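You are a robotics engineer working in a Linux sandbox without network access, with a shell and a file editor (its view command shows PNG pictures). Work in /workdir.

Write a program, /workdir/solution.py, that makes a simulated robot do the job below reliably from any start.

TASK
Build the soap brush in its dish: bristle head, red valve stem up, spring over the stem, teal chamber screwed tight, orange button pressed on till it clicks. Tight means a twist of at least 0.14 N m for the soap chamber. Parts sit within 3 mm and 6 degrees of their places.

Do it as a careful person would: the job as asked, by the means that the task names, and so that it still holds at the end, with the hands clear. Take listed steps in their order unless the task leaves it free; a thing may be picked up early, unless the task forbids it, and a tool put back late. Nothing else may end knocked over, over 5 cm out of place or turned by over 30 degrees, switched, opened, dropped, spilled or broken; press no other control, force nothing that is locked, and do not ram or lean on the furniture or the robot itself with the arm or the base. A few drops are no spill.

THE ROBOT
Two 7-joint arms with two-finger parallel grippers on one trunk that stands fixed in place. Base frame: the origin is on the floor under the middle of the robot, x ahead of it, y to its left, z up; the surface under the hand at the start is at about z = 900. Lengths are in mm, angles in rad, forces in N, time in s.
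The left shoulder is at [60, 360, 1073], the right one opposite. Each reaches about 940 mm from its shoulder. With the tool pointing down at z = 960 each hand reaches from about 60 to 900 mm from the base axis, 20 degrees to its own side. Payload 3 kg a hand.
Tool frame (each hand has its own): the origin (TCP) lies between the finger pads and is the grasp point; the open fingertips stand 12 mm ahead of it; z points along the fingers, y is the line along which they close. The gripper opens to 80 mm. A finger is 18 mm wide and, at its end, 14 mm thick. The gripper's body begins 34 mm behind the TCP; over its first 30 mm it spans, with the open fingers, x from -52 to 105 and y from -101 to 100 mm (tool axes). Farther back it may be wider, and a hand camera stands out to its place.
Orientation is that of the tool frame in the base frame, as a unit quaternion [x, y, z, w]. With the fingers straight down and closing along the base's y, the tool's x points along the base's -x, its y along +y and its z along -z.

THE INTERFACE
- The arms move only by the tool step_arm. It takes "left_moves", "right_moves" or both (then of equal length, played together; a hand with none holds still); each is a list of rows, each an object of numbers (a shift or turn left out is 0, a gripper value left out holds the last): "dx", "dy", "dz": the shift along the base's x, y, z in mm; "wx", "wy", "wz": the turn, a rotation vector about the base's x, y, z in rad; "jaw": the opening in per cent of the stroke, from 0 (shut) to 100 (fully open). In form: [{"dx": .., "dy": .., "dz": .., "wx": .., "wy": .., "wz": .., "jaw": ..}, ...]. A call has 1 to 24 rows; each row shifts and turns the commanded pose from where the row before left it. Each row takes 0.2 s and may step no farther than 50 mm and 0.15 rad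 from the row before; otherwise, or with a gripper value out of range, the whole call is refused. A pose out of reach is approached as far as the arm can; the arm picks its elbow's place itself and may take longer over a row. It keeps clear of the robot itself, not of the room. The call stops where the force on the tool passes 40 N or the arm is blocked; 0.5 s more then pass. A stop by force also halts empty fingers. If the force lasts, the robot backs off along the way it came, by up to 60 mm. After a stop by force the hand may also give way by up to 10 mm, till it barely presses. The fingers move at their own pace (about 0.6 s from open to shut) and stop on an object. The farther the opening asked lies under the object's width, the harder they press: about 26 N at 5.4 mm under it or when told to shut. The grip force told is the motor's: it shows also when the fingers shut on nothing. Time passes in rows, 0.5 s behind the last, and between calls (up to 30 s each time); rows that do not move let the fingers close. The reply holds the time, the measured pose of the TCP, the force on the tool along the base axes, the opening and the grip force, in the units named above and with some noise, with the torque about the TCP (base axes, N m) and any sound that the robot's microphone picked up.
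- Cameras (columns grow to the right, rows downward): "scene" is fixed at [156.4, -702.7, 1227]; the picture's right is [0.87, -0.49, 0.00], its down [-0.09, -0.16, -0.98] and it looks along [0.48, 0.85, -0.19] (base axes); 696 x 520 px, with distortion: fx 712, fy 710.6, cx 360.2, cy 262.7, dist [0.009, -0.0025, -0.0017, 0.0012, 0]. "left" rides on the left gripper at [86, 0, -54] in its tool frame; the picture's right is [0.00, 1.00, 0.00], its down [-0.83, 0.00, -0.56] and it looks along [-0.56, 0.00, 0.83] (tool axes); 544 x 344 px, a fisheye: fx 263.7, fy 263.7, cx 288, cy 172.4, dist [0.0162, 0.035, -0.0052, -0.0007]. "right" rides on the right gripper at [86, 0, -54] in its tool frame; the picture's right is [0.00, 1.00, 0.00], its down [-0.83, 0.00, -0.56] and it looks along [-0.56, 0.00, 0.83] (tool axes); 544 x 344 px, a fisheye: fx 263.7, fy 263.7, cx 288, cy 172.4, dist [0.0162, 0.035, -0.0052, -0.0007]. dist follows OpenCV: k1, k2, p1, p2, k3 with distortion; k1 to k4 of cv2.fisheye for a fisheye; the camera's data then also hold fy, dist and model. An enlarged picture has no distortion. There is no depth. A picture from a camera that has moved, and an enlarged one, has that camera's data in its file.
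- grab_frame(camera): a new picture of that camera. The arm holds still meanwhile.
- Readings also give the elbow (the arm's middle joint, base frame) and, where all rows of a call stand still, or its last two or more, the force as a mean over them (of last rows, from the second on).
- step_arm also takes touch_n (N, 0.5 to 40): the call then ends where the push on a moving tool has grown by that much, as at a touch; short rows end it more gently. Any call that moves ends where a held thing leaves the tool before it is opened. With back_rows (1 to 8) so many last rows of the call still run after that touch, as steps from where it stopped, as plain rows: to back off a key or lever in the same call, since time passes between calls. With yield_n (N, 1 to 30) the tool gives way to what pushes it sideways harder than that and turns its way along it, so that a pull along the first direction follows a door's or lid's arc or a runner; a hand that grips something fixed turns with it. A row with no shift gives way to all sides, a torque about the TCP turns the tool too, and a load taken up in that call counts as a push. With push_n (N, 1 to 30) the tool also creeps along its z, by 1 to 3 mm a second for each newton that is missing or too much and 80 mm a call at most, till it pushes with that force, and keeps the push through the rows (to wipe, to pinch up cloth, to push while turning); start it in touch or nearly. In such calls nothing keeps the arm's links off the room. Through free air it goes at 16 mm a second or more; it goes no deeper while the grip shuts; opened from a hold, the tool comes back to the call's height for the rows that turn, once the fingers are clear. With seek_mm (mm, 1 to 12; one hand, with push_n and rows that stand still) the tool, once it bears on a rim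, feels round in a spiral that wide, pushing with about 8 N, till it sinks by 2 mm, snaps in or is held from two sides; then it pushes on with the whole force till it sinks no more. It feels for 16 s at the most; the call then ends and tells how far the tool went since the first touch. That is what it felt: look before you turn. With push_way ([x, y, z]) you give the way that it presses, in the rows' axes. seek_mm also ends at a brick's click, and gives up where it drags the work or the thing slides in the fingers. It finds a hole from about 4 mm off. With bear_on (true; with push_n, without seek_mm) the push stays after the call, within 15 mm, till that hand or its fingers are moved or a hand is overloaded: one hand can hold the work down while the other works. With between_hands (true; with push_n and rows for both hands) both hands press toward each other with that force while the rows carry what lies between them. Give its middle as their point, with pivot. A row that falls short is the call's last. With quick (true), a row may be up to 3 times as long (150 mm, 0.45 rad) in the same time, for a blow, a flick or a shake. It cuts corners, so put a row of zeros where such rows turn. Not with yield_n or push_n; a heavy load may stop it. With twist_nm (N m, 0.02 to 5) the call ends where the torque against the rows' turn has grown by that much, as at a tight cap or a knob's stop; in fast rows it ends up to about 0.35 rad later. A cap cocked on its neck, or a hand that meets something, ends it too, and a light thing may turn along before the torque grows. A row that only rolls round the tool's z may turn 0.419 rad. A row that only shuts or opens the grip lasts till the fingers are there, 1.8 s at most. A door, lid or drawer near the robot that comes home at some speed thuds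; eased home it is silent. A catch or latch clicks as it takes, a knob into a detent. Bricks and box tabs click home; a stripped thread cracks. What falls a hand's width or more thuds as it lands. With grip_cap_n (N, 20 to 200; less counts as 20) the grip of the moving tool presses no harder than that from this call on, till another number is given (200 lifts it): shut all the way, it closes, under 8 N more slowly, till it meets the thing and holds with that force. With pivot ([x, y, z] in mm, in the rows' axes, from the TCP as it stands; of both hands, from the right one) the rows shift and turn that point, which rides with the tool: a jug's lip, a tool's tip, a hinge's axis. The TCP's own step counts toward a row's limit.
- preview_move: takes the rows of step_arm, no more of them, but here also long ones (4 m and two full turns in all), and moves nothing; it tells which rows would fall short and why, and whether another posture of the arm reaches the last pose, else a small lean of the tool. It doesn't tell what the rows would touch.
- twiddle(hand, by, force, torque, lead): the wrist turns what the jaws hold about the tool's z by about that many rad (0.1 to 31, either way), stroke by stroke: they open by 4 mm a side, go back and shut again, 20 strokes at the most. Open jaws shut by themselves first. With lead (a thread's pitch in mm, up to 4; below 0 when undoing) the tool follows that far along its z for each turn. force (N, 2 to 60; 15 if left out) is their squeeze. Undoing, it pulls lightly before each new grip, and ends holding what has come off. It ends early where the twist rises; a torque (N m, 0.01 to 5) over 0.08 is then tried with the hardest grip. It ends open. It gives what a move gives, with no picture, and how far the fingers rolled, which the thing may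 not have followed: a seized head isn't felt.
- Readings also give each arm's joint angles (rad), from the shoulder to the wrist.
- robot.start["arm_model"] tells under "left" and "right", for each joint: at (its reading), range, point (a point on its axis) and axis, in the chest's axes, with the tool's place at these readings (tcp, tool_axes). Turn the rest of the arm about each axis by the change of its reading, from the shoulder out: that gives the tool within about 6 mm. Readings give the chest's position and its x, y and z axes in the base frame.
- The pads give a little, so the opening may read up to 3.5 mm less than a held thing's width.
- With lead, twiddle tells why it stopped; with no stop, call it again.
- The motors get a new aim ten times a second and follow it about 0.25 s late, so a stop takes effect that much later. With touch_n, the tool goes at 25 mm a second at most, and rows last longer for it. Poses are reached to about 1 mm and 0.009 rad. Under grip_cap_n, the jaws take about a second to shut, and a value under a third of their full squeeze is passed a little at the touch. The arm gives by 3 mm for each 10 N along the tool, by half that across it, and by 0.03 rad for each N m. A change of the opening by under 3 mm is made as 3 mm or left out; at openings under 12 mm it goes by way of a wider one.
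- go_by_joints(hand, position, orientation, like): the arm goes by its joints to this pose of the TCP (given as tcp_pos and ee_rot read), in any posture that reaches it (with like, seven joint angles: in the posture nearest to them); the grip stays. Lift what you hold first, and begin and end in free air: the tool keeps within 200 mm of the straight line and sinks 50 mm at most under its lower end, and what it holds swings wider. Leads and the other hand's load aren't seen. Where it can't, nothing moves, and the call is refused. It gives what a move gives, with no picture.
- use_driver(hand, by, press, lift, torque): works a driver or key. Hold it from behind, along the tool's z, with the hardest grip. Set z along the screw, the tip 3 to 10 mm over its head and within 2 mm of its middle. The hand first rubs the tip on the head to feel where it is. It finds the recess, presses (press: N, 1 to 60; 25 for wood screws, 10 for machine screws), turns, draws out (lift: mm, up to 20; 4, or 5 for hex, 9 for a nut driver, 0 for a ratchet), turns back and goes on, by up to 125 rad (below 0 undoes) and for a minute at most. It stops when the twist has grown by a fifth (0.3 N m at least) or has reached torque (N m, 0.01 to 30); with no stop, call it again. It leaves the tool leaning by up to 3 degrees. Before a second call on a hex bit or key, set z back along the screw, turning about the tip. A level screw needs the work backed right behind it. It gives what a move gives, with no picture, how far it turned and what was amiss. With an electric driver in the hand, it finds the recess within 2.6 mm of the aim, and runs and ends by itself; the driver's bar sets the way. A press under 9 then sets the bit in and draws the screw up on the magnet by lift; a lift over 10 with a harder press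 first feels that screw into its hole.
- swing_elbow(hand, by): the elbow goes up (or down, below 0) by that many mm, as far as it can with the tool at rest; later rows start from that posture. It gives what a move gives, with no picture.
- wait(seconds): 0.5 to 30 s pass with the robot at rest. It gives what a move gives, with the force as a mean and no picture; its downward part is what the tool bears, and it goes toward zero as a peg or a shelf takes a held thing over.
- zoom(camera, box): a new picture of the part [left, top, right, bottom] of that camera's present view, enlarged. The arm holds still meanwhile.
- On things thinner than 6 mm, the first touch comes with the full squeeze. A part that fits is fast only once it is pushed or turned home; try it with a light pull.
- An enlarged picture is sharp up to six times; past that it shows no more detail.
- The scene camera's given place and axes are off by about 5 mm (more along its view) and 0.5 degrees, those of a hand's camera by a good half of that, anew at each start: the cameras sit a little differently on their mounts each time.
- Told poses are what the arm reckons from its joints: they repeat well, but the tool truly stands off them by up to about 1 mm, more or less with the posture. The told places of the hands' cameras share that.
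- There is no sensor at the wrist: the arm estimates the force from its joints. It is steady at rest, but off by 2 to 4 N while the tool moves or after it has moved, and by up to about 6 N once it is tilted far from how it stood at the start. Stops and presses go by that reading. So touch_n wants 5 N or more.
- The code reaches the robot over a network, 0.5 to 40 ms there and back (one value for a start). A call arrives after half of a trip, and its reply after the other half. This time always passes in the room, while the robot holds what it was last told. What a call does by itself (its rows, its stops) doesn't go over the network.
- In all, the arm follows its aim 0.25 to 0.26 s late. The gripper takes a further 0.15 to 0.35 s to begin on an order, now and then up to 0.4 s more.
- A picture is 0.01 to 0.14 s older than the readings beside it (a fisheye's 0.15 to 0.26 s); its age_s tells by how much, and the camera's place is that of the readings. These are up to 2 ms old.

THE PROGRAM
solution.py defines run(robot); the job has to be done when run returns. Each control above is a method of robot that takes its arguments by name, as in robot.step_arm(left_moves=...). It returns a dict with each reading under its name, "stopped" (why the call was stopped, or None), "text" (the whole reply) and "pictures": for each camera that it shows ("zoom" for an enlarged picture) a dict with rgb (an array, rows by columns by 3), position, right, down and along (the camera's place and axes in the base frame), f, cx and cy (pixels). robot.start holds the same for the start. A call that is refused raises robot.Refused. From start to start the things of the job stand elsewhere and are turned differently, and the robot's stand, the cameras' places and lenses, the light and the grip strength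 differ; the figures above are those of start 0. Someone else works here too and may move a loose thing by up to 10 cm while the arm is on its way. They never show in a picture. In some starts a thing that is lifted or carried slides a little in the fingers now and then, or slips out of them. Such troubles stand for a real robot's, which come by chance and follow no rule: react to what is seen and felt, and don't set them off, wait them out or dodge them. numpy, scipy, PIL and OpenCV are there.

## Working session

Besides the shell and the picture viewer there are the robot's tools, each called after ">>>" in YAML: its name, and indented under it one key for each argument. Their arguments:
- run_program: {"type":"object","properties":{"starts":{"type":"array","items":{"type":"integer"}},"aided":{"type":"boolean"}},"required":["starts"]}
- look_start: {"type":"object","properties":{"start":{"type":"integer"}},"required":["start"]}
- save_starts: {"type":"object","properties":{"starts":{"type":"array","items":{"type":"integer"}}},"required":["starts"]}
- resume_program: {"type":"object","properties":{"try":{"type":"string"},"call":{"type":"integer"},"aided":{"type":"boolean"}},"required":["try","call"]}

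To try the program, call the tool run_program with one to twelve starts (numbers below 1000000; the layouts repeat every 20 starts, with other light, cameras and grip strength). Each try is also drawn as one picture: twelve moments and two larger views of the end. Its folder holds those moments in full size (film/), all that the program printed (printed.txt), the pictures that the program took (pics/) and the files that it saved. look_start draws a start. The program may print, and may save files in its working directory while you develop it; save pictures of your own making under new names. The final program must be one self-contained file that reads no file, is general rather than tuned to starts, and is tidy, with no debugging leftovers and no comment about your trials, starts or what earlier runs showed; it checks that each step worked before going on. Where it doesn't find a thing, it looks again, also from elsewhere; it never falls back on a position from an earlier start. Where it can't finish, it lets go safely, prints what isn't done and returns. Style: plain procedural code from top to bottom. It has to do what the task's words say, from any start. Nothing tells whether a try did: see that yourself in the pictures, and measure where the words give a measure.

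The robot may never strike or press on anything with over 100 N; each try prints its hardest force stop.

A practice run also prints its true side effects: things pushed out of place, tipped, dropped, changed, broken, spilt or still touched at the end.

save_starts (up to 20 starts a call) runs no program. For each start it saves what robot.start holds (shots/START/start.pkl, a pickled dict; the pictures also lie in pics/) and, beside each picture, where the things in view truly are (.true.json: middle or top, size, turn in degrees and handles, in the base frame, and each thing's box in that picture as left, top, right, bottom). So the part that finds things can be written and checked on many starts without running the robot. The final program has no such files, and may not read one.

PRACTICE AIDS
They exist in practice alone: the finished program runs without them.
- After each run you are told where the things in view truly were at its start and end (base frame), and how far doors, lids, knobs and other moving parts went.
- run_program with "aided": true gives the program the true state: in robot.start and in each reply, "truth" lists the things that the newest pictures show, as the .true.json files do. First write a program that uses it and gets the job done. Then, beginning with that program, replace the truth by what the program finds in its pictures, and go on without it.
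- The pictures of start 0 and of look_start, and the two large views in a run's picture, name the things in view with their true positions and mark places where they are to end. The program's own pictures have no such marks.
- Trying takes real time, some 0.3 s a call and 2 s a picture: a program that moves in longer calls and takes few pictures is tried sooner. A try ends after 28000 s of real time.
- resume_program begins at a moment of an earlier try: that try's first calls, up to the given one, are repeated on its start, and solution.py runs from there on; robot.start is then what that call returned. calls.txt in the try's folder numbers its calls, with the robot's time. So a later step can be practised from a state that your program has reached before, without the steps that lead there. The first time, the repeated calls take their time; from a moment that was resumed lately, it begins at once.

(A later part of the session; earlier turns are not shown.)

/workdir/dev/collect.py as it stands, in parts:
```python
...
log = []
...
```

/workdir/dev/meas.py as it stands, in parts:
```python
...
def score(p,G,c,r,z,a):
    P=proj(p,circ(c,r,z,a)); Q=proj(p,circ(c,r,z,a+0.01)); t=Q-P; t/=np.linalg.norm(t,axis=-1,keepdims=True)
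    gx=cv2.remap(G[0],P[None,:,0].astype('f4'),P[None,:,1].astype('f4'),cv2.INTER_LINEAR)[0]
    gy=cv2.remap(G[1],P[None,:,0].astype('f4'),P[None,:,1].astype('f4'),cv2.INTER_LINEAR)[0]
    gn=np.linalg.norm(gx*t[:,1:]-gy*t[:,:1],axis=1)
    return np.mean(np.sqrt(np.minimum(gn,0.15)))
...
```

```bash
cd /workdir && cat > dev/see.py <<'EOF'
import cv2
import numpy as np
from scipy.spatial import cKDTree
from scipy.spatial.transform import Rotation as Rot

TABLE = 900.0

# Outlines of the round parts: (radius, height over the foot, kind), from the foot outward and up.
HIDDEN, SHARP, SMOOTH = 0, 1, 2
SHAPES = {
    'dish': [(0, 0, 0), (34, 0, 0), (43, 16, 1), (40, 16, 1), (30, 5, 1), (0, 5, 0)],
    'head': [(0, 0, 0), (27.5, 0, 0), (25, 20.8, 0), (27.2, 20.8, 1), (27.2, 32.8, 1), (26.2, 34, 1), (17.6, 34, 0),
             (17.6, 45, 0), (16.6, 46, 1), (11.1, 46, 1), (9.6, 44.5, 1), (9.6, 34, 0), (0, 34, 0)],
    'valve': [(0, 0, 0), (9, 0, 1), (9, 18, 1), (4, 18, 1), (4, 42, 2), (2.8, 44, 1), (0, 44, 0)],
    'spring': [(5.95, 0, 0), (7, 0, 2), (7.5, 0.5, 2), (7.5, 23.5, 2), (7, 24, 2), (6.4, 24, 2), (5.95, 23.5, 2), (5.95, 22.8, 0)],
    'chamber': [(19, 0, 0), (26, 0, 1), (26, 38, 1), (18.5, 52, 1), (14.5, 52, 1), (13, 50.5, 1), (13, 40, 0), (19, 30, 0)],
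    'button': [(0, 0, 0), (12.5, 0, 0), (12.5, 5, 0), (20, 5, 1), (20, 14, 2), (17, 19, 2), (10, 22.5, 2), (0, 23.5, 2)],
}
MOUNT_AXES = np.array([[0, 1, 0], [-0.829, 0, -0.5592], [-0.5592, 0, 0.829]])
MOUNT_PLACE = np.array([86.0, 0.0, -54.0])
RAY_STEPS = np.r_[np.arange(0.7, 6, 0.6), np.arange(6, 100, 2.0)]


def pose_at(place, turn=None):
    pose = np.eye(4)
    pose[:3, 3] = place
    if turn is not None:
        pose[:3, :3] = turn.as_matrix()
    return pose


def into(pose, points):
    return (points - pose[:3, 3]) @ pose[:3, :3]


def out_of(pose, points):
    return points @ pose[:3, :3].T + pose[:3, 3]


def solid_table(shape):
    table = np.zeros((560, 460), np.uint8)
    corners = np.array([(r, z) for r, z, _ in shape]) * 10 + [0, 10]
    cv2.fillPoly(table, [corners.round().astype(np.int32)], 1)
    return cv2.erode(table, np.ones((3, 3), np.uint8)).astype(bool)


SOLIDS = {name: solid_table(shape) for name, shape in SHAPES.items()}


def inside(name, pose, points):
    p = into(pose, points)
    r = np.minimum(np.hypot(p[..., 0], p[..., 1]) * 10, 459).astype(int)
    return SOLIDS[name][np.clip(p[..., 2] * 10 + 10, 0, 559).astype(int), r]


def inside_hand(pic, points):
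    x, y, z = np.moveaxis(into(pic['tool'], points), -1, 0)
    y = abs(y) - pic['opening'] / 2
    finger = (abs(x) < 10) & (z < 13) & (y > 0.8) & (y < 17 + np.maximum(-z, 0))
    return finger | ((z < -33) & (x < 36))


def read_picture(raw, hand, opening):
    """Adds the sharp edges and the camera's and tool's told poses to a picture."""
    image = np.sqrt(raw['rgb'].astype(np.float32) + 6)
    slopes = []
    for width in (0.9, 2.5):
        soft = cv2.GaussianBlur(image, (0, 0), width)
        slopes.append((cv2.Sobel(soft, cv2.CV_32F, 1, 0) + 1j * cv2.Sobel(soft, cv2.CV_32F, 0, 1)) / 8)
    fine, coarse = (np.linalg.norm(s, axis=2).astype(np.float32) for s in slopes)
    angle = np.angle((slopes[0] ** 2).sum(2)).astype(np.float32)
    v, u = np.indices(fine.shape, np.float32)
    du, dv = np.cos(angle / 2), np.sin(angle / 2)
    ahead, behind = (cv2.remap(fine, u + k * du, v + k * dv, cv2.INTER_LINEAR) for k in (1, -1))
    crest = (fine >= ahead) & (fine > behind)
    sharp = np.maximum(fine - 1.25 * coarse, 0)
    grain = 3 * np.percentile(fine, 20) + 0.02
    weight = crest * sharp ** 2 / (sharp ** 2 + grain ** 2)
    weight[:3] = weight[-3:] = weight[:, :3] = weight[:, -3:] = 0
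    strong = weight > 0.3
    shift = (ahead - behind)[strong] / (2 * (2 * fine - ahead - behind)[strong])
    edges = np.c_[u[strong] + shift * du[strong], v[strong] + shift * dv[strong],
                  3 * np.cos(angle[strong]), 3 * np.sin(angle[strong])]
    told = pose_at(raw['position'], Rot.from_matrix(np.array([raw['right'], raw['down'], raw['along']]).T))
    tool = told @ np.linalg.inv(pose_at(MOUNT_PLACE, Rot.from_matrix(MOUNT_AXES.T)))
    return dict(rgb=raw['rgb'], f=raw['f'], centre=np.array([raw['cx'], raw['cy']]), told=told, camera=told, tool=tool,
                hand=hand, opening=opening, field=weight * np.exp(1j * angle), blurred={},
                edges=edges, weights=weight[strong], tree=cKDTree(edges))


def project(pic, points):
    p = into(pic['camera'], points)
    return pic['centre'] + pic['f'] * p[..., :2] / np.maximum(p[..., 2:], 1)


def in_view(pic, pixels):
    return ((pixels > 3) & (pixels < np.array(pic['rgb'].shape[1::-1]) - 4)).all(-1)


def outline(name, eye, spacing, tags=None):
    """Points and directions of the edges that a part shows to an eye, all in the part's own frame."""
    shape = np.array(SHAPES[name], float)
    away, side = np.hypot(*eye[:2]) + 1e-6, np.arctan2(eye[1], eye[0])
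    normals = np.diff(shape[:, 1::-1], axis=0) * [1, -1]
    lines = []
    for k, (r, z, kind) in enumerate(shape):
        if kind == HIDDEN or r == 0:
            continue
        a = side + np.linspace(0, 2 * np.pi, int(2 * np.pi * r / spacing) + 4, endpoint=False)
        if kind == SMOOTH:
            facing = normals[k - 1:k + 1] @ [away * np.cos(a - side) - r, np.full_like(a, eye[2] - z)]
            a = a[facing[0] * facing[1] < 0]
        lines.append(np.c_[r * np.cos(a), r * np.sin(a), z + 0 * a, -np.sin(a), np.cos(a), 0 * a])
        if tags is not None: tags += [(k, 0, x) for x in a]
        if k + 1 < len(shape) and shape[k + 1, 2] != HIDDEN and normals[k, 0] > 0:
            graze = (r - normals[k, 1] * (eye[2] - z) / normals[k, 0]) / away
            for a in side + np.arccos(graze) * np.array([1, -1]) if abs(graze) < 1 else []:
                ends = np.c_[shape[k:k + 2, :1] * [np.cos(a), np.sin(a)], shape[k:k + 2, 1]]
                length = np.linalg.norm(ends[1] - ends[0])
                n = int(length / spacing + 0.5)
                t = (np.arange(n)[:, None] + 0.5) / max(n, 1)
                lines.append(np.c_[ends[0] + t * (ends[1] - ends[0]), 0 * t + (ends[1] - ends[0]) / length])
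                if tags is not None: tags += [(k, x, a) for x in t[:, 0]]
    lines = np.vstack(lines)
    return lines[:, :3], lines[:, 3:]


def seen_outline(pic, name, pose, others, spacing, tags=None):
    """The unhidden points of a part's outline (base frame) and the outline's normals in the picture."""
    eye = pic['camera'][:3, 3]
    points, ways = outline(name, into(pose, eye), spacing, tags)
    points, ways = out_of(pose, points), ways @ pose[:3, :3].T
    rays = (eye - points) / np.linalg.norm(eye - points, axis=1, keepdims=True)
    trail = points[:, None] + RAY_STEPS[:, None] * rays[:, None]
    hidden = inside_hand(pic, trail)
    for other, other_pose in {**others, name: pose}.items():
        if np.linalg.norm(other_pose[:3, 3] - pose[:3, 3]) < 140:
            hidden |= inside(other, other_pose, trail)
    pixels = project(pic, points)
    seen = ~hidden.any(1) & in_view(pic, pixels)
    along = project(pic, points + 0.01 * ways) - pixels
    normals = along[:, ::-1] * [1, -1] / (np.linalg.norm(along, axis=1, keepdims=True) + 1e-12)
    if tags is not None: tags[:] = [t for t, s in zip(tags, seen) if s]
    return points[seen], normals[seen]


def match_scores(pic, points, normals, shifts, blur):
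    """How well the outline lies on edges of its own direction, for each shift of the part."""
    if blur not in pic['blurred']:
        field = np.dstack([pic['field'].real, pic['field'].imag]).astype(np.float32)
        field = cv2.GaussianBlur(field, (0, 0), blur) * blur * 2.5
        pic['blurred'][blur] = field / np.maximum(np.linalg.norm(field, axis=2, keepdims=True), 1)
    pixels = project(pic, points + shifts[:, None]).astype(np.float32)
    found = cv2.remap(pic['blurred'][blur], pixels, None, cv2.INTER_LINEAR)
    double = np.c_[normals[:, 0] ** 2 - normals[:, 1] ** 2, 2 * normals[:, 0] * normals[:, 1]]
    return (found * double).sum(2).mean(1)


def match_edges(pic, points, normals, reach):
    """The picture's edge nearest to each outline point, and the trust in each pair."""
    double = np.c_[normals[:, 0] ** 2 - normals[:, 1] ** 2, 2 * normals[:, 0] * normals[:, 1]]
    distance, nearest = pic['tree'].query(np.c_[project(pic, points), 3 * double])
    return pic['edges'][nearest, :2], pic['weights'][nearest] * np.exp(-0.5 * (distance / reach) ** 2)


def nudged(pose, change, height=0.0):
    """The pose shifted and turned (about the point at that height on its axis) in the base's axes."""
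    middle = out_of(pose, np.array([0, 0, height]))
    return pose_at(middle + change[:3], Rot.from_rotvec(change[3:])) @ pose_at(-middle) @ pose


def grid(*spans):
    axes = [np.linspace(-half, half, 2 * int(half / step) + 1) if half else [0.0] for half, step in spans]
    return np.stack(np.meshgrid(*axes), -1).reshape(-1, len(spans))


def refine(pic, name, pose, others, slack):
    """Fits a part's pose to the edges; slack is the doubt about its three shifts and three turns."""
    change, height = np.zeros(6), SHAPES[name][-1][1] / 2
    steps = np.diag([0.1] * 3 + [0.002] * 3)
    for reach in (2.5, 2, 1.5, 1.2, 1.2):
        trial = nudged(pose, change, height)
        points, normals = seen_outline(pic, name, trial, others, 1.0)
        if len(points) < 25:
            return pose, 0.0
        edges, trust = match_edges(pic, points, normals, reach)
        own, pixels = into(trial, points), project(pic, points)
        slopes = np.array([((project(pic, out_of(nudged(pose, change + s, height), own)) - pixels) * normals).sum(1) / s.sum() for s in steps])
        misses = ((edges - pixels) * normals).sum(1)
        prior = 1 / np.square(slack)
        change += np.linalg.solve(slopes * trust @ slopes.T + np.diag(prior), slopes * trust @ misses - prior * change)
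    return nudged(pose, change, height), trust.mean()
EOF
cat > dev/data.py <<'EOF'
import json, glob, numpy as np, cv2
import see
def load(path, hand='left', opening=80):
    p = json.load(open(path.replace('.png', '.json')))
    p['rgb'] = cv2.imread(path)[:, :, ::-1].copy()
    pic = see.read_picture(p, hand, opening); pic['path'] = path
    return pic
def run_pics(d):
    L = json.load(open(d + '/log.json')); files = sorted(glob.glob(d + '/pics/*_zoom.png'))
    assert len(files) == len(L['log'])
    return [dict(l, file=f) for l, f in zip(L['log'], files)], L['truth']
def draw(pic, items, scale=2, crop=True):
    im = cv2.resize(pic['rgb'][:, :, ::-1], None, fx=scale, fy=scale, interpolation=cv2.INTER_CUBIC); allp=[]
    for name, pose, others in items:
        P, N = see.seen_outline(pic, name, pose, others, 1.0)
        if not len(P): continue
        e, t = see.match_edges(pic, P, N, 1.2)
        for (u, v), w in zip(see.project(pic, P), t):
            cv2.circle(im, (int((u + .5) * scale * 4), int((v + .5) * scale * 4)), 5, (0, 255, 0) if w > .3 else (255, 0, 255), -1, cv2.LINE_AA, 2); allp.append((u,v))
    if crop and allp:
        a=np.array(allp)*scale; c=(a.min(0)+a.max(0))/2; h=(a.max(0)-a.min(0)).max()/2+15
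        im=cv2.getRectSubPix(im,(int(2*h),int(2*h)),tuple(map(float,c)))
    return im
def sheet(ims, out, cols=4, size=450, labels=None):
    W = np.zeros((size * ((len(ims) + cols - 1) // cols), size * cols, 3), np.uint8)
    for k, im in enumerate(ims):
        t = cv2.resize(im, (size, size), interpolation=cv2.INTER_AREA if im.shape[0]>size else cv2.INTER_CUBIC)
        if labels: cv2.putText(t, labels[k], (3, 14), cv2.FONT_HERSHEY_SIMPLEX, .45, (0, 255, 255), 1)
        W[k // cols * size:(k // cols + 1) * size, k % cols * size:(k % cols + 1) * size] = t
    cv2.imwrite(out, W)
EOF
cat > dev/t1.py <<'EOF'
import sys,time; sys.path.insert(0,'dev')
import numpy as np, see, data
L,T=data.run_pics('runs/015_start'+sys.argv[1]); ims=[];lab=[]
for l in L:
    if l['tag']=='survey': continue
    t0=time.time(); pic=data.load(l['file']); t1=time.time(); n=l['tag']; pose=see.pose_at([*l['centre'][:2],900])
    P,N=see.seen_outline(pic,n,pose,{},2.0)
    if len(P)<10: continue
    S=see.grid((10,.5),(10,.5),(0,1)); s=see.match_scores(pic,P,N,S,2.0); b=S[s.argmax()]
    pose=see.pose_at(pose[:3,3]+b); t2=time.time()
    pose,q=see.refine(pic,n,pose,{},[5,5,3,1e-4,1e-4,1e-4])
    print(n,b,s.max().round(2),(pose[:3,3]-[*l['centre'][:2],900]).round(2),q.round(2),np.round([t1-t0,t2-t1,time.time()-t2],2))
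    ims.append(data.draw(pic,[(n,pose,{})]));lab.append(f'{n} {q:.2f}')
data.sheet(ims[1::2],'/tmp/a.png',4,450,lab[1::2])
EOF
python3 dev/t1.py 0
```

```text
dish [ 2.5 -1.   0. ] 0.29 [ 3.12 -0.27  2.97] 0.29 [0.15 0.11 0.03]
dish [ 0.5 -0.5  0. ] 0.26 [ 0.24 -1.34 -1.08] 0.17 [0.07 0.06 0.02]
dish [4.  3.5 0. ] 0.3 [ 4.49  3.43 -0.75] 0.2 [0.08 0.06 0.02]
dish [0.5 4.5 0. ] 0.23 [ 0.97  4.68 -1.19] 0.17 [0.09 0.07 0.03]
head [ 1.5 -2.   0. ] 0.41 [2.51 0.1  3.8 ] 0.5 [0.09 0.06 0.02]
head [ 1.5 -1.5  0. ] 0.32 [1.12 0.82 2.59] 0.26 [0.07 0.05 0.02]
head [5. 2. 0.] 0.32 [-1.7   2.15  4.33] 0.52 [0.09 0.06 0.03]
head [-0.5  3.   0. ] 0.32 [-1.11  2.33  1.35] 0.22 [0.09 0.06 0.03]
valve [ 1.5 -1.5  0. ] 0.71 [ 2.04 -0.52  2.3 ] 0.63 [0.09 0.03 0.02]
valve [2.5 0.  0. ] 0.62 [1.04 1.86 3.16] 0.68 [0.09 0.03 0.02]
valve [2.5 2.  0. ] 0.69 [-0.98  1.91  3.24] 0.66 [0.09 0.02 0.01]
valve [-1.5  2.5  0. ] 0.57 [-2.85  1.1   3.15] 0.59 [0.08 0.02 0.01]
spring [ 1.5 -1.5  0. ] 0.75 [-0.65 -3.24 -6.07] 0.69 [0.08 0.02 0.01]
spring [ 3.  -0.5  0. ] 0.8 [ 2.97 -1.23 -0.85] 0.61 [0.07 0.02 0.01]
spring [4. 1. 0.] 0.82 [3.4  1.32 0.33] 0.62 [0.1  0.02 0.01]
spring [-0.5  2.5  0. ] 0.83 [ 0.76  3.07 -2.03] 0.67 [0.07 0.02 0.01]
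button [ 1.5 -1.5  0. ] 0.49 [3.11 0.4  7.48] 0.81 [0.07 0.02 0.01]
button [ 1.5 -2.   0. ] 0.39 [0.82 3.1  6.06] 0.71 [0.07 0.02 0.01]
button [2. 1. 0.] 0.4 [-2.93  2.63  6.43] 0.83 [0.08 0.02 0.01]
button [0.5 1.5 0. ] 0.4 [-3.87  0.45  7.37] 0.89 [0.07 0.02 0.01]
```

View /tmp/a.png

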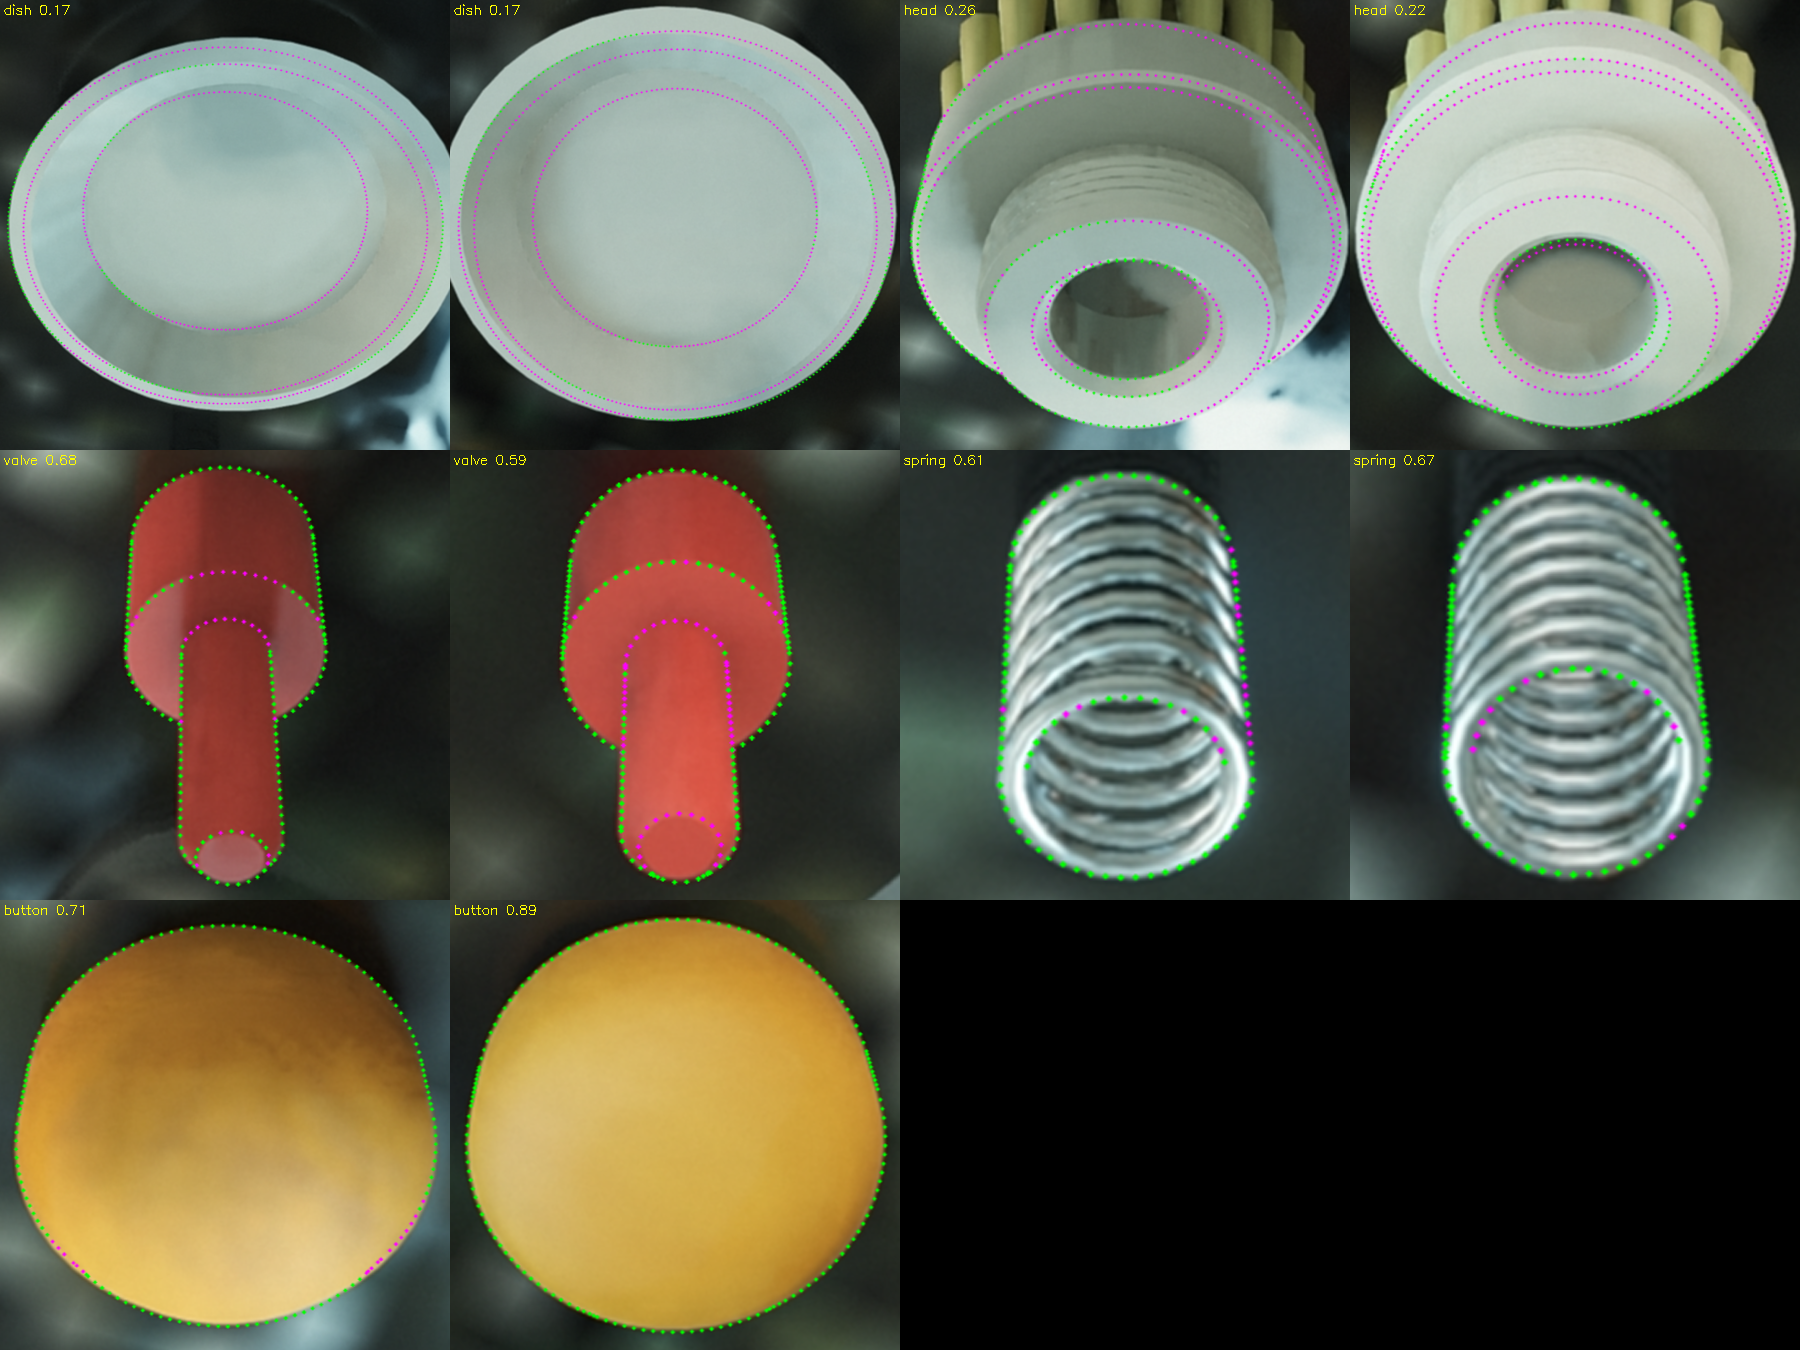

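```bash
cd /workdir && cat shots/1/pics/000_left.true.json | head -c 1500; cat >> dev/see.py <<'EOF'


def slide(pic, name, pose, others, shifts, blur):
    """The pose after that one of the shifts which matches best, and its score."""
    points, normals = seen_outline(pic, name, pose, others, 2.5 if blur > 1.5 else 1.5)
    if len(points) < 12:
        return pose, 0.0
    scores = np.concatenate([match_scores(pic, points, normals, part, blur)
                             for part in np.array_split(shifts, len(shifts) // 8000 + 1)])
    return pose_at(shifts[scores.argmax()]) @ pose, scores.max()


def view_shifts(pic, pose, across, along):
    """Shifts across and along the line of sight; each is given as (half span, step)."""
    ray = pose[:3, 3] + [0, 0, 15] - pic['camera'][:3, 3]
    ray /= np.linalg.norm(ray)
    down = np.cross(ray, pic['camera'][:3, 0])
    down /= np.linalg.norm(down)
    return grid(across, across, along) @ [np.cross(down, ray), down, ray]
EOF
cat > dev/ba.py <<'EOF'
import sys,time,pickle,os; sys.path.insert(0,'dev')
import numpy as np, see, data
from scipy.spatial.transform import Rotation as Rot
np.set_printoptions(precision=2,suppress=True,linewidth=160)
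obs=[]
for s in (0,2,5,9,13,18):
    L,T=data.run_pics(f'runs/015_start{s}')
    for k,l in enumerate(L):
        if l['tag']=='survey': continue
        pic=data.load(l['file']); n=l['tag']; pose=see.pose_at([*l['centre'][:2],900])
        pose,sc=see.slide(pic,n,pose,{},see.view_shifts(pic,pose,(8,.8),(10,2)),2.5)
        pose,sc=see.slide(pic,n,pose,{},see.view_shifts(pic,pose,(1.2,.2),(3,.5)),1.2)
        pose,q=see.refine(pic,n,pose,{},[5,5,5,.005,.005,1e-4])
        print(s,n,pose[:3,3]-[*l['centre'][:2],900],round(sc,2),round(q,2))
        if q>0.2 and sc>.25: obs.append(dict(run=s,name=n,pic=pic,pose=pose,true=tuple(l['centre'][:2])))
pickle.dump(obs,open('/tmp/obs.pkl','wb'))
EOF
python3 dev/ba.py | awk '{printf "%-62s", $0; if (NR%2==0) print ""}'
```

```text
{"time_s": 0.0, "things": [{"name": "brush dish", "centre": [434.0, 64.0, 908.0], "size": [86.0, 86.0, 16.0], "yaw": 136.0, "tilt": 0, "foot_top_z": [900.0, 916.0], "box": [152, 45, 220, 115]}, {"name": "bristle head", "centre": [352.0, 139.0, 923.0], "size": [56.0, 56.0, 46.0], "yaw": -10.0, "tilt": 0, "foot_top_z": [900.0, 946.0], "box": [209, -15, 265, 37]}, {"name": "brush valve", "centre": [528.0, 94.0, 922.0], "size": [18.0, 18.0, 44.0], "yaw": -121.0, "tilt": 0, "foot_top_z": [900.0, 944.0], "box": [209, 136, 225, 158]}, {"name": "valve spring", "centre": [609.0, 5.0, 912.0], "size": [15.0, 15.0, 24.0], "yaw": -18.0, "tilt": 0, "foot_top_z": [900.0, 924.0], "box": [166, 182, 179, 198]}, {"name": "soap chamber", "centre": [539.0, -137.0, 926.0], "size": [52.0, 52.0, 52.0], "yaw": -112.0, "tilt": 0, "foot_top_z": [900.0, 952.0], "box": [68, 138, 108, 179]}, {"name": "push button", "centre": [510.0, -23.0, 912.0], "size": [40.0, 40.0, 24.0], "yaw": 55.0, "tilt": 0, "foot_top_z": [900.0, 923.0], "box":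 [128, 122, 156, 150]}, {"name": "kitchen scale tare button", "centre": [584.0, 118.0, 919.0], "handles": [[584.0, 118.0, 921.0]], "moves": "slides", "axis": [0.0, 0.0, -1.0], "now": -0.0, "shut_open": [0.0, 2.0], "box": [232, 175, 244, 186]}, {"name": "kitchen scale", "centre": [601.0, 219.0, 909.0], "size": [170.0, 220.0, 18.0], "yaw": -42.0, "tilt": 0, "foot_top_z": [900.0, 918.0], "box": [220, 108, 384, 242]}, {"name": "kitchen roll", "centre": [750.0, 424.0, 1024.0], "si0 dish [3.34 0.01 5.5 ] 0.4 0.39                              0 dish [1.37 2.87 4.76] 0.4 0.4                               
0 dish [-2.13  2.83  5.17] 0.4 0.39                           0 dish [-3.11  1.17  5.25] 0.38 0.38                          
0 head [ 2.51 -0.09  3.71] 0.53 0.51                          0 head [0.86 2.58 4.29] 0.6 0.58                              
0 head [-1.96  2.17  4.44] 0.61 0.58                          0 head [-3.2   0.83  4.29] 0.5 0.48                           
0 valve [ 2.09 -0.45  2.53] 0.66 0.62                         0 valve [1.03 1.92 3.26] 0.68 0.68                            
0 valve [-1.1   1.92  3.5 ] 0.67 0.67                         0 valve [-2.9   1.06  3.4 ] 0.6 0.59                          
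0 spring [-1.49 -3.98 -9.35] 0.77 0.66                        0 spring [ 3.65 -5.22 -8.68] 0.67 0.54                        
0 spring [ 7.07  0.04 -4.5 ] 0.71 0.58                        0 spring [ 0.63  3.09 -1.68] 0.74 0.68                        
0 button [3.1  0.37 7.48] 0.79 0.81                           0 button [0.79 3.21 6.27] 0.71 0.71                           
0 button [-2.93  2.63  6.44] 0.83 0.83                        0 button [-3.83  0.48  7.35] 0.88 0.89                        
2 dish [ 0.68 -2.01  0.04] 0.43 0.42                          2 dish [2.22 0.37 0.32] 0.4 0.39                              
2 dish [0.84 2.48 0.12] 0.43 0.43                             2 dish [-0.79  3.01  0.14] 0.4 0.41                           
2 head [-0.26 -2.63 -0.75] 0.55 0.53                          2 head [ 2.41 -0.72 -0.35] 0.67 0.66                          
2 head [ 2.2   2.08 -0.75] 0.66 0.64                          2 head [ 0.4   3.45 -0.39] 0.54 0.52                          
2 valve [-0.7  -3.79 -2.73] 0.71 0.69                         2 valve [ 2.92 -1.87 -2.05] 0.67 0.65                         
2 valve [ 3.57  1.69 -1.87] 0.66 0.66                         2 valve [ 0.62  3.72 -1.04] 0.65 0.64                         
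2 spring [ -4.1   -7.25 -11.36] 0.72 0.64                     2 spring [ 3.53 -5.39 -6.12] 0.73 0.65                        
2 spring [ 6.66  0.53 -5.52] 0.73 0.62                        2 spring [ 3.36  4.63 -8.53] 0.75 0.68                        
5 dish [-1.31 -1.84 -4.1 ] 0.41 0.4                           5 dish [ 1.04 -1.91 -4.83] 0.4 0.39                           
5 dish [ 1.4  -0.05 -5.03] 0.4 0.4                            5 dish [ 0.97  1.29 -5.29] 0.39 0.38                          
5 head [-1.48 -2.89 -5.55] 0.45 0.42                          5 head [ 1.23 -2.63 -5.08] 0.57 0.54                          
5 head [ 1.83 -0.22 -5.61] 0.62 0.6                           5 head [ 0.65  1.39 -5.16] 0.5 0.48                           
5 valve [-1.79 -2.7  -6.71] 0.53 0.49                         5 valve [ 1.23 -2.48 -6.36] 0.59 0.6                          
5 valve [ 3.3   0.28 -6.65] 0.68 0.67                         5 valve [ 1.28  2.16 -6.72] 0.67 0.64                         
5 spring [ -3.65  -6.74 -15.18] 0.73 0.74                     5 spring [  3.7   -7.1  -11.82] 0.7 0.65                      
5 spring [  9.29  -1.8  -13.27] 0.62 0.52                     5 spring [  3.82   2.74 -12.04] 0.72 0.69                     
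5 chamber [-0.94 -1.84 -2.24] 0.41 0.36                       5 chamber [ 1.37 -1.31 -3.17] 0.31 0.29                       
5 chamber [ 1.39  0.43 -3.43] 0.35 0.37                       5 chamber [ 0.39  1.45 -2.74] 0.38 0.34                       
5 button [-0.4  -2.37 -1.55] 0.82 0.84                        5 button [ 1.2  -2.01 -3.45] 0.74 0.7                         
5 button [ 1.15  0.02 -3.16] 0.82 0.79                        5 button [ 0.24  0.98 -2.16] 0.85 0.85                        
9 dish [ 0.9  -2.78  2.93] 0.37 0.36                          9 dish [ 3.14 -0.32  3.06] 0.38 0.38                          
9 dish [1.52 2.72 3.3 ] 0.4 0.4                               9 dish [0.22 2.88 3.31] 0.4 0.4                               
9 head [ 1.12 -3.64  1.89] 0.57 0.55                          9 head [ 3.77 -0.8   2.21] 0.56 0.57                          
9 head [1.99 3.01 3.03] 0.53 0.49                             9 head [0.5  4.16 2.03] 0.38 0.4                              
9 valve [ 0.4  -3.46  1.07] 0.68 0.67                         9 valve [ 3.57 -1.51  1.13] 0.6 0.59                          
9 valve [4.27 2.22 0.93] 0.7 0.69                             9 valve [1.21 3.88 1.47] 0.62 0.63                            
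9 spring [ -4.44  -7.96 -11.22] 0.71 0.62                     9 spring [ 4.1  -6.67 -4.25] 0.72 0.64                        
9 spring [10.9  -0.47 -4.63] 0.75 0.65                        9 spring [ 4.18  4.48 -4.09] 0.73 0.65                        
9 chamber [ 0.57 -2.57  4.7 ] 0.44 0.38                       9 chamber [ 2.58 -0.43  3.94] 0.34 0.33                       
9 chamber [1.85 2.74 3.8 ] 0.37 0.34                          9 chamber [0.3  3.12 4.8 ] 0.39 0.36                          
9 button [ 2.01 -2.74  5.97] 0.85 0.86                        9 button [ 3.28 -0.36  4.75] 0.77 0.73                        
9 button [1.27 2.67 4.88] 0.83 0.8                            9 button [-0.05  2.41  5.51] 0.85 0.86                        
13 dish [-0.54 -3.98  2.31] 0.4 0.39                          13 dish [ 3.16 -2.27  2.48] 0.37 0.37                         
13 dish [3.12 1.84 2.77] 0.38 0.36                            13 dish [1.86 3.79 2.57] 0.38 0.38                            
13 head [-0.68 -4.58  1.26] 0.54 0.52                         13 head [ 3.62 -2.86  1.66] 0.6 0.58                          
13 head [4.3  1.9  1.93] 0.57 0.54                            13 head [2.02 4.53 1.49] 0.53 0.5                             
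13 valve [-0.64 -4.6  -0.16] 0.55 0.51                        13 valve [ 4.32 -2.94  0.92] 0.6 0.6                          
13 valve [ 7.64  1.94 -0.34] 0.65 0.65                        13 valve [3.66 5.04 0.76] 0.63 0.61                           
13 spring [-5.52 -5.93 -7.72] 0.76 0.69                       13 spring [0. 0. 0.] 0.0 0.0                                  
13 spring [16.   -0.95 -5.67] 0.66 0.54                       13 spring [14.21  6.58 -9.33] 0.69 0.67                       
13 chamber [-0.96 -3.18  4.25] 0.35 0.31                      13 chamber [ 3.09 -2.35  3.6 ] 0.29 0.28                      
13 chamber [3.49 1.91 3.13] 0.35 0.35                         13 chamber [2.47 4.   4.05] 0.36 0.32                         
13 button [-0.93 -3.33  4.96] 0.86 0.85                       13 button [ 2.59 -2.71  3.66] 0.73 0.7                        
13 button [3.81 1.09 4.23] 0.79 0.76                          13 button [2.81 3.17 4.84] 0.8 0.83                           
18 dish [-0.26  1.28 -0.96] 0.37 0.35                         18 dish [-1.48 -0.17 -1.49] 0.37 0.36                         
18 dish [-1.04 -1.7  -1.63] 0.39 0.39                         18 dish [-0.08 -2.17 -1.37] 0.37 0.37                         
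18 head [-1.16  0.24 -2.59] 0.54 0.52                         18 head [-1.43 -0.8  -2.2 ] 0.58 0.54                         
18 head [-0.14 -1.62 -2.17] 0.6 0.57                          18 head [ 0.14 -1.51 -1.81] 0.51 0.46                         
18 valve [-0.85  0.31 -3.99] 0.57 0.55                        18 valve [-1.15 -1.15 -3.08] 0.58 0.56                        
18 valve [ 1.17 -1.65 -3.56] 0.59 0.57                        18 valve [ 0.66 -1.27 -3.45] 0.57 0.55                        
18 button [-0.18  1.79  0.95] 0.77 0.75                       18 button [-2.26  0.65  0.23] 0.69 0.66                       
18 button [-2.25 -0.99 -0.15] 0.81 0.77                       18 button [-1.47 -2.02  1.06] 0.86 0.85                       
```

```bash
cd /workdir && cat > dev/ba2.py <<'EOF'
import sys,time,pickle,os; sys.path.insert(0,'dev')
import numpy as np, see, data, cv2
from scipy.spatial.transform import Rotation as Rot
np.set_printoptions(precision=2,suppress=True,linewidth=160)
obs=pickle.load(open('/tmp/obs.pkl','rb'))
use=sys.argv[1].split(','); free=sys.argv[2].split(',') if len(sys.argv)>2 else []
runs=sorted({o['run'] for o in obs})
idx={}; prior=[]; x0=[]
def add(key,v,s): idx[key]=len(x0); x0.extend(v); prior.extend(s)
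for r in runs: add(('m',r),[0]*6,[4]*3+[.01]*3)
for o in obs:
    k=('o',o['run'],o['name'],o['true'])
    if k not in idx: add(k,[*o['true'],900],[1,1,.25])
FIX={('dish',2):(0.03,0.03),('valve',1):(.05,.01),('chamber',1):(.3,.01)}
for n in see.SHAPES:
    for k,(r,z,kind) in enumerate(see.SHAPES[n]):
        s=(1,1) if kind and n in free else (1e-4,1e-4)
        if r==0: s=(1e-4,s[1])
        if (n,k) in FIX and n in free: s=FIX[n,k]
        add(('s',n,k),[r,z],s)
x0=np.array(x0,float); prior=np.array(prior); x=x0.copy()
def cam(o,x): m=x[idx['m',o['run']]:][:6]; return o['pic']['told']@see.pose_at(m[:3],Rot.from_rotvec(m[3:]))
def shape(n,x): return x[idx['s',n,0]:][:2*len(see.SHAPES[n])].reshape(-1,2)
def world(o,x,tags):
    S=shape(o['name'],x); k=tags[:,0].astype(int); t=tags[:,1:2]; a=tags[:,2]
    rz=S[k]*(1-t)+S[np.minimum(k+1,len(S)-1)]*t
    return np.c_[rz[:,0]*np.cos(a),rz[:,0]*np.sin(a),rz[:,1]]+x[idx['o',o['run'],o['name'],o['true']]:][:3]
U=[o for o in obs if o['name'] in use]
for it in range(12):
    for n in see.SHAPES:
        see.SHAPES[n]=[(r,z,k[2]) for (r,z),k in zip(shape(n,x),see.SHAPES[n])]; see.SOLIDS[n]=see.solid_table(see.SHAPES[n])
    A=np.diag(1/prior**2); b=(x0-x)/prior**2; st={}
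    for o in U:
        pic=o['pic']; n=o['name']; io=idx['o',o['run'],n,o['true']]; im=idx['m',o['run']]; i_s=idx['s',n,0]
        if it==0: pic['camera']=pic['told']; pose=o['pose']
        else:
            pic['camera']=cam(o,x); pose=see.pose_at(x[io:io+3])
            if it<4: pose,_=see.slide(pic,n,pose,{},see.view_shifts(pic,pose,(.8,.1),(0,1)),1.2)
        tags=[]; P,N=see.seen_outline(pic,n,pose,{},1.0,tags); tags=np.array(tags)
        if len(P)<20: continue
        E,w=see.match_edges(pic,P,N,2.0 if it<7 else 1.2)
        def res(x): pic['camera']=cam(o,x); return ((see.project(pic,world(o,x,tags))-E)*N).sum(1)
        r0=res(x); cols=list(range(im,im+6))+list(range(io,io+3))+list(range(i_s,i_s+2*len(see.SHAPES[n])))
        J=[]
        for c in cols:
            d=1e-3 if prior[c]>.02 else 1e-5; y=x.copy(); y[c]+=d; J.append((res(y)-r0)/d)
        J=np.array(J); w=w*.3; A[np.ix_(cols,cols)]+=J*w@J.T; b[cols]-=J*w@r0
        st.setdefault(n,[]).append((w.mean()/.3,np.sqrt((w*r0**2).sum()/w.sum())))
    x+=np.linalg.solve(A,b)
    if it%4==3: print(it,{n:np.mean(v,0) for n,v in st.items()})
for r in runs: m=x[idx['m',r]:][:6]; print(r,m[:3],np.degrees(m[3:]))
for k,i in idx.items():
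    if k[0]=='o' and k[2] in use: print(k[1],k[2],x[i:i+3]-x0[i:i+3],end=' | ')
print()
for n in free: print(n,[(round(float(r),2),round(float(z),2),k[2]) for (r,z),k in zip(shape(n,x),see.SHAPES[n])])
for o in obs:
    o['pic']['camera']=cam(o,x); o['pic']['blurred']={}; o['ba']=see.pose_at(x[idx['o',o['run'],o['name'],o['true']]:][:3])
    if o['name'] not in use:
        p,_=see.slide(o['pic'],o['name'],o['ba'],{},see.grid((2.5,.25),(2.5,.25),(0,1)),1.5); o['ba'],_=see.refine(o['pic'],o['name'],p,{},[2,2,1e-3,1e-5,1e-5,1e-5])
pickle.dump(obs,open('/tmp/obs2.pkl','wb'))
EOF
python3 dev/ba2.py dish,head,valve head,valve
cat > dev/hough.py <<'EOF'
import sys,pickle; sys.path.insert(0,'dev')
import numpy as np, see, cv2
obs=pickle.load(open('/tmp/obs2.pkl','rb')); ims=[]
for n in sys.argv[1:]:
    S=np.array(see.SHAPES[n]); rs=np.arange(0.1,S[:,0].max()+2,.1); zs=np.arange(-2,S[:,1].max()+2,.1); acc=np.zeros((len(zs),len(rs))); cnt=0
    for o in obs:
        if o['name']!=n: continue
        pic=o['pic']; c=o['ba'][:3,3]; f=np.dstack([pic['field'].real,pic['field'].imag]).astype(np.float32); f=cv2.GaussianBlur(f,(0,0),.8)*2
        R,Z=np.meshgrid(rs,zs)
        for a in np.random.rand()+np.linspace(0,2*np.pi,24,endpoint=False):
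            P=np.stack([R*np.cos(a),R*np.sin(a),Z],-1)+c; px=see.project(pic,P); t=see.project(pic,P+.01*np.array([-np.sin(a),np.cos(a),0]))-px; t/=np.linalg.norm(t,axis=-1,keepdims=True)
            g=cv2.remap(f,px.astype(np.float32),None,cv2.INTER_LINEAR); acc+=g[...,0]*(t[...,1]**2-t[...,0]**2)-2*g[...,1]*t[...,0]*t[...,1]; cnt+=1
    acc/=cnt
    from scipy.ndimage import maximum_filter
    pk=np.argwhere((acc==maximum_filter(acc,7))&(acc>.13))
    print(n,sorted([(round(float(acc[i,j]),2),round(float(rs[j]),1),round(float(zs[i]),1)) for i,j in pk])[::-1][:16])
    im=cv2.applyColorMap(np.clip(acc*500,0,255).astype(np.uint8),cv2.COLORMAP_INFERNO)
    for r,z,k in S: cv2.circle(im,(int(r*10-1),int(z*10+20)),5,(0,255,0),1)
    ims.append(np.pad(im[::-1],((600-len(zs),0),(0,10),(0,0))))
cv2.imwrite('/tmp/a.png',np.hstack(ims))
EOF
python3 dev/hough.py dish head valve spring chamber button
```

```text
3 {'dish': array([0.45, 1.15]), 'head': array([0.62, 0.8 ]), 'valve': array([0.72, 0.59])}
7 {'dish': array([0.36, 0.7 ]), 'head': array([0.51, 0.6 ]), 'valve': array([0.61, 0.51])}
11 {'dish': array([0.37, 0.62]), 'head': array([0.51, 0.57]), 'valve': array([0.61, 0.5 ])}
0 [-2.18 -1.03  5.71] [ 0.   -0.01 -0.29]
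2 [-2.7  -1.89 -0.5 ] [-0.12  0.19 -0.18]
5 [-2.16 -0.08 -4.34] [-0.4   0.25  0.11]
9 [-2.44 -2.81  1.93] [ 0.12 -0.05  0.26]
13 [-1.85 -4.55  0.47] [-0.04 -0.13 -0.05]
18 [ 1.28  0.86 -0.26] [-0.19 -0.05 -0.07]
0 dish [-0.13  0.09 -0.37] | 0 head [-0.37  0.05 -0.08] | 0 valve [-0.45  0.01  0.47] | 2 dish [-0.47  0.41 -0.38] | 2 head [-0.38  0.53 -0.01] | 2 valve [-0.34  0.31  0.38] | 5 dish [-0.98 -0.2   0.2 ] | 5 dish [-0.58 -0.48 -0.38] | 5 head [-0.79 -0.68 -0.09] | 5 valve [-0.74 -0.12  0.25] | 9 dish [ 0.12  0.1  -0.3 ] | 9 head [-0.01 -0.27 -0.07] | 9 head [-0.63 -0.26  0.2 ] | 9 valve [0.15 0.27 0.16] | 13 dish [-0.09  0.19 -0.32] | 13 head [-0.21  0.24 -0.05] | 13 valve [0.69 0.75 0.39] | 18 dish [ 0.04 -0.56 -0.5 ] | 18 head [-0.34 -0.33  0.03] | 18 valve [-0.07 -0.27  0.51] | 
head [(0.0, 0.0, 0), (27.5, 0.0, 0), (25.0, 20.8, 0), (26.98, 20.61, 1), (27.0, 32.69, 1), (26.17, 34.01, 1), (17.6, 34.0, 0), (17.6, 45.0, 0), (16.51, 45.67, 1), (10.85, 45.73, 1), (9.38, 44.12, 1), (9.6, 34.0, 0), (0.0, 34.0, 0)]
valve [(0.0, 0.0, 0), (8.83, 0.0, 1), (8.85, 17.21, 1), (3.93, 17.11, 1), (4.08, 41.07, 2), (2.53, 43.16, 1), (0.0, 44.0, 0)]
dish [(0.74, 43.0, 16.0), (0.41, 38.9, 15.9), (0.3, 30.4, 5.0), (0.17, 42.3, 12.4), (0.17, 42.1, 11.5)]
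head [(0.6, 9.4, 44.1), (0.55, 27.0, 32.7), (0.39, 16.5, 45.7), (0.34, 10.9, 45.7), (0.3, 26.1, 34.0), (0.26, 17.8, 44.3), (0.24, 27.0, 20.7), (0.16, 18.2, 36.6), (0.16, 18.1, 42.7), (0.15, 19.1, 43.4), (0.14, 20.5, 42.1), (0.14, 18.3, 40.9), (0.14, 17.7, 33.7), (0.13, 27.9, 0.4), (0.13, 20.8, 41.2), (0.13, 18.2, 38.8)]
valve [(0.51, 8.8, 17.2), (0.43, 2.5, 43.2), (0.36, 4.0, 41.3), (0.35, 8.8, 0.1), (0.2, 3.9, 17.1), (0.13, 4.2, 38.2)]
spring [(0.5, 6.3, 24.0), (0.42, 7.5, 23.4), (0.42, 6.5, 22.6), (0.41, 5.3, 21.5), (0.38, 6.5, 18.2), (0.38, 6.4, 19.6), (0.37, 6.2, 20.6), (0.37, 4.8, 20.6), (0.36, 7.5, 21.0), (0.36, 7.5, 19.8), (0.35, 6.5, 16.7), (0.35, 5.7, 19.2), (0.33, 5.8, 17.2), (0.33, 5.4, 18.1), (0.32, 7.6, 16.2), (0.32, 6.5, 14.4)]
chamber [(0.54, 15.1, 51.3), (0.52, 20.1, 51.2), (0.52, 14.0, 49.6), (0.27, 26.1, 39.2), (0.24, 26.0, -0.3), (0.24, 13.9, 39.3), (0.21, 23.6, 46.1), (0.17, 21.6, 49.4), (0.16, 24.9, 43.0), (0.15, 18.0, 53.5), (0.15, 12.5, 41.1), (0.14, 15.3, 47.4), (0.14, 11.1, 43.2), (0.13, 27.1, 41.1)]
button [(0.42, 20.1, 15.0), (0.38, 20.2, 5.2), (0.18, 21.9, 11.4), (0.15, 21.7, 9.5)]
```

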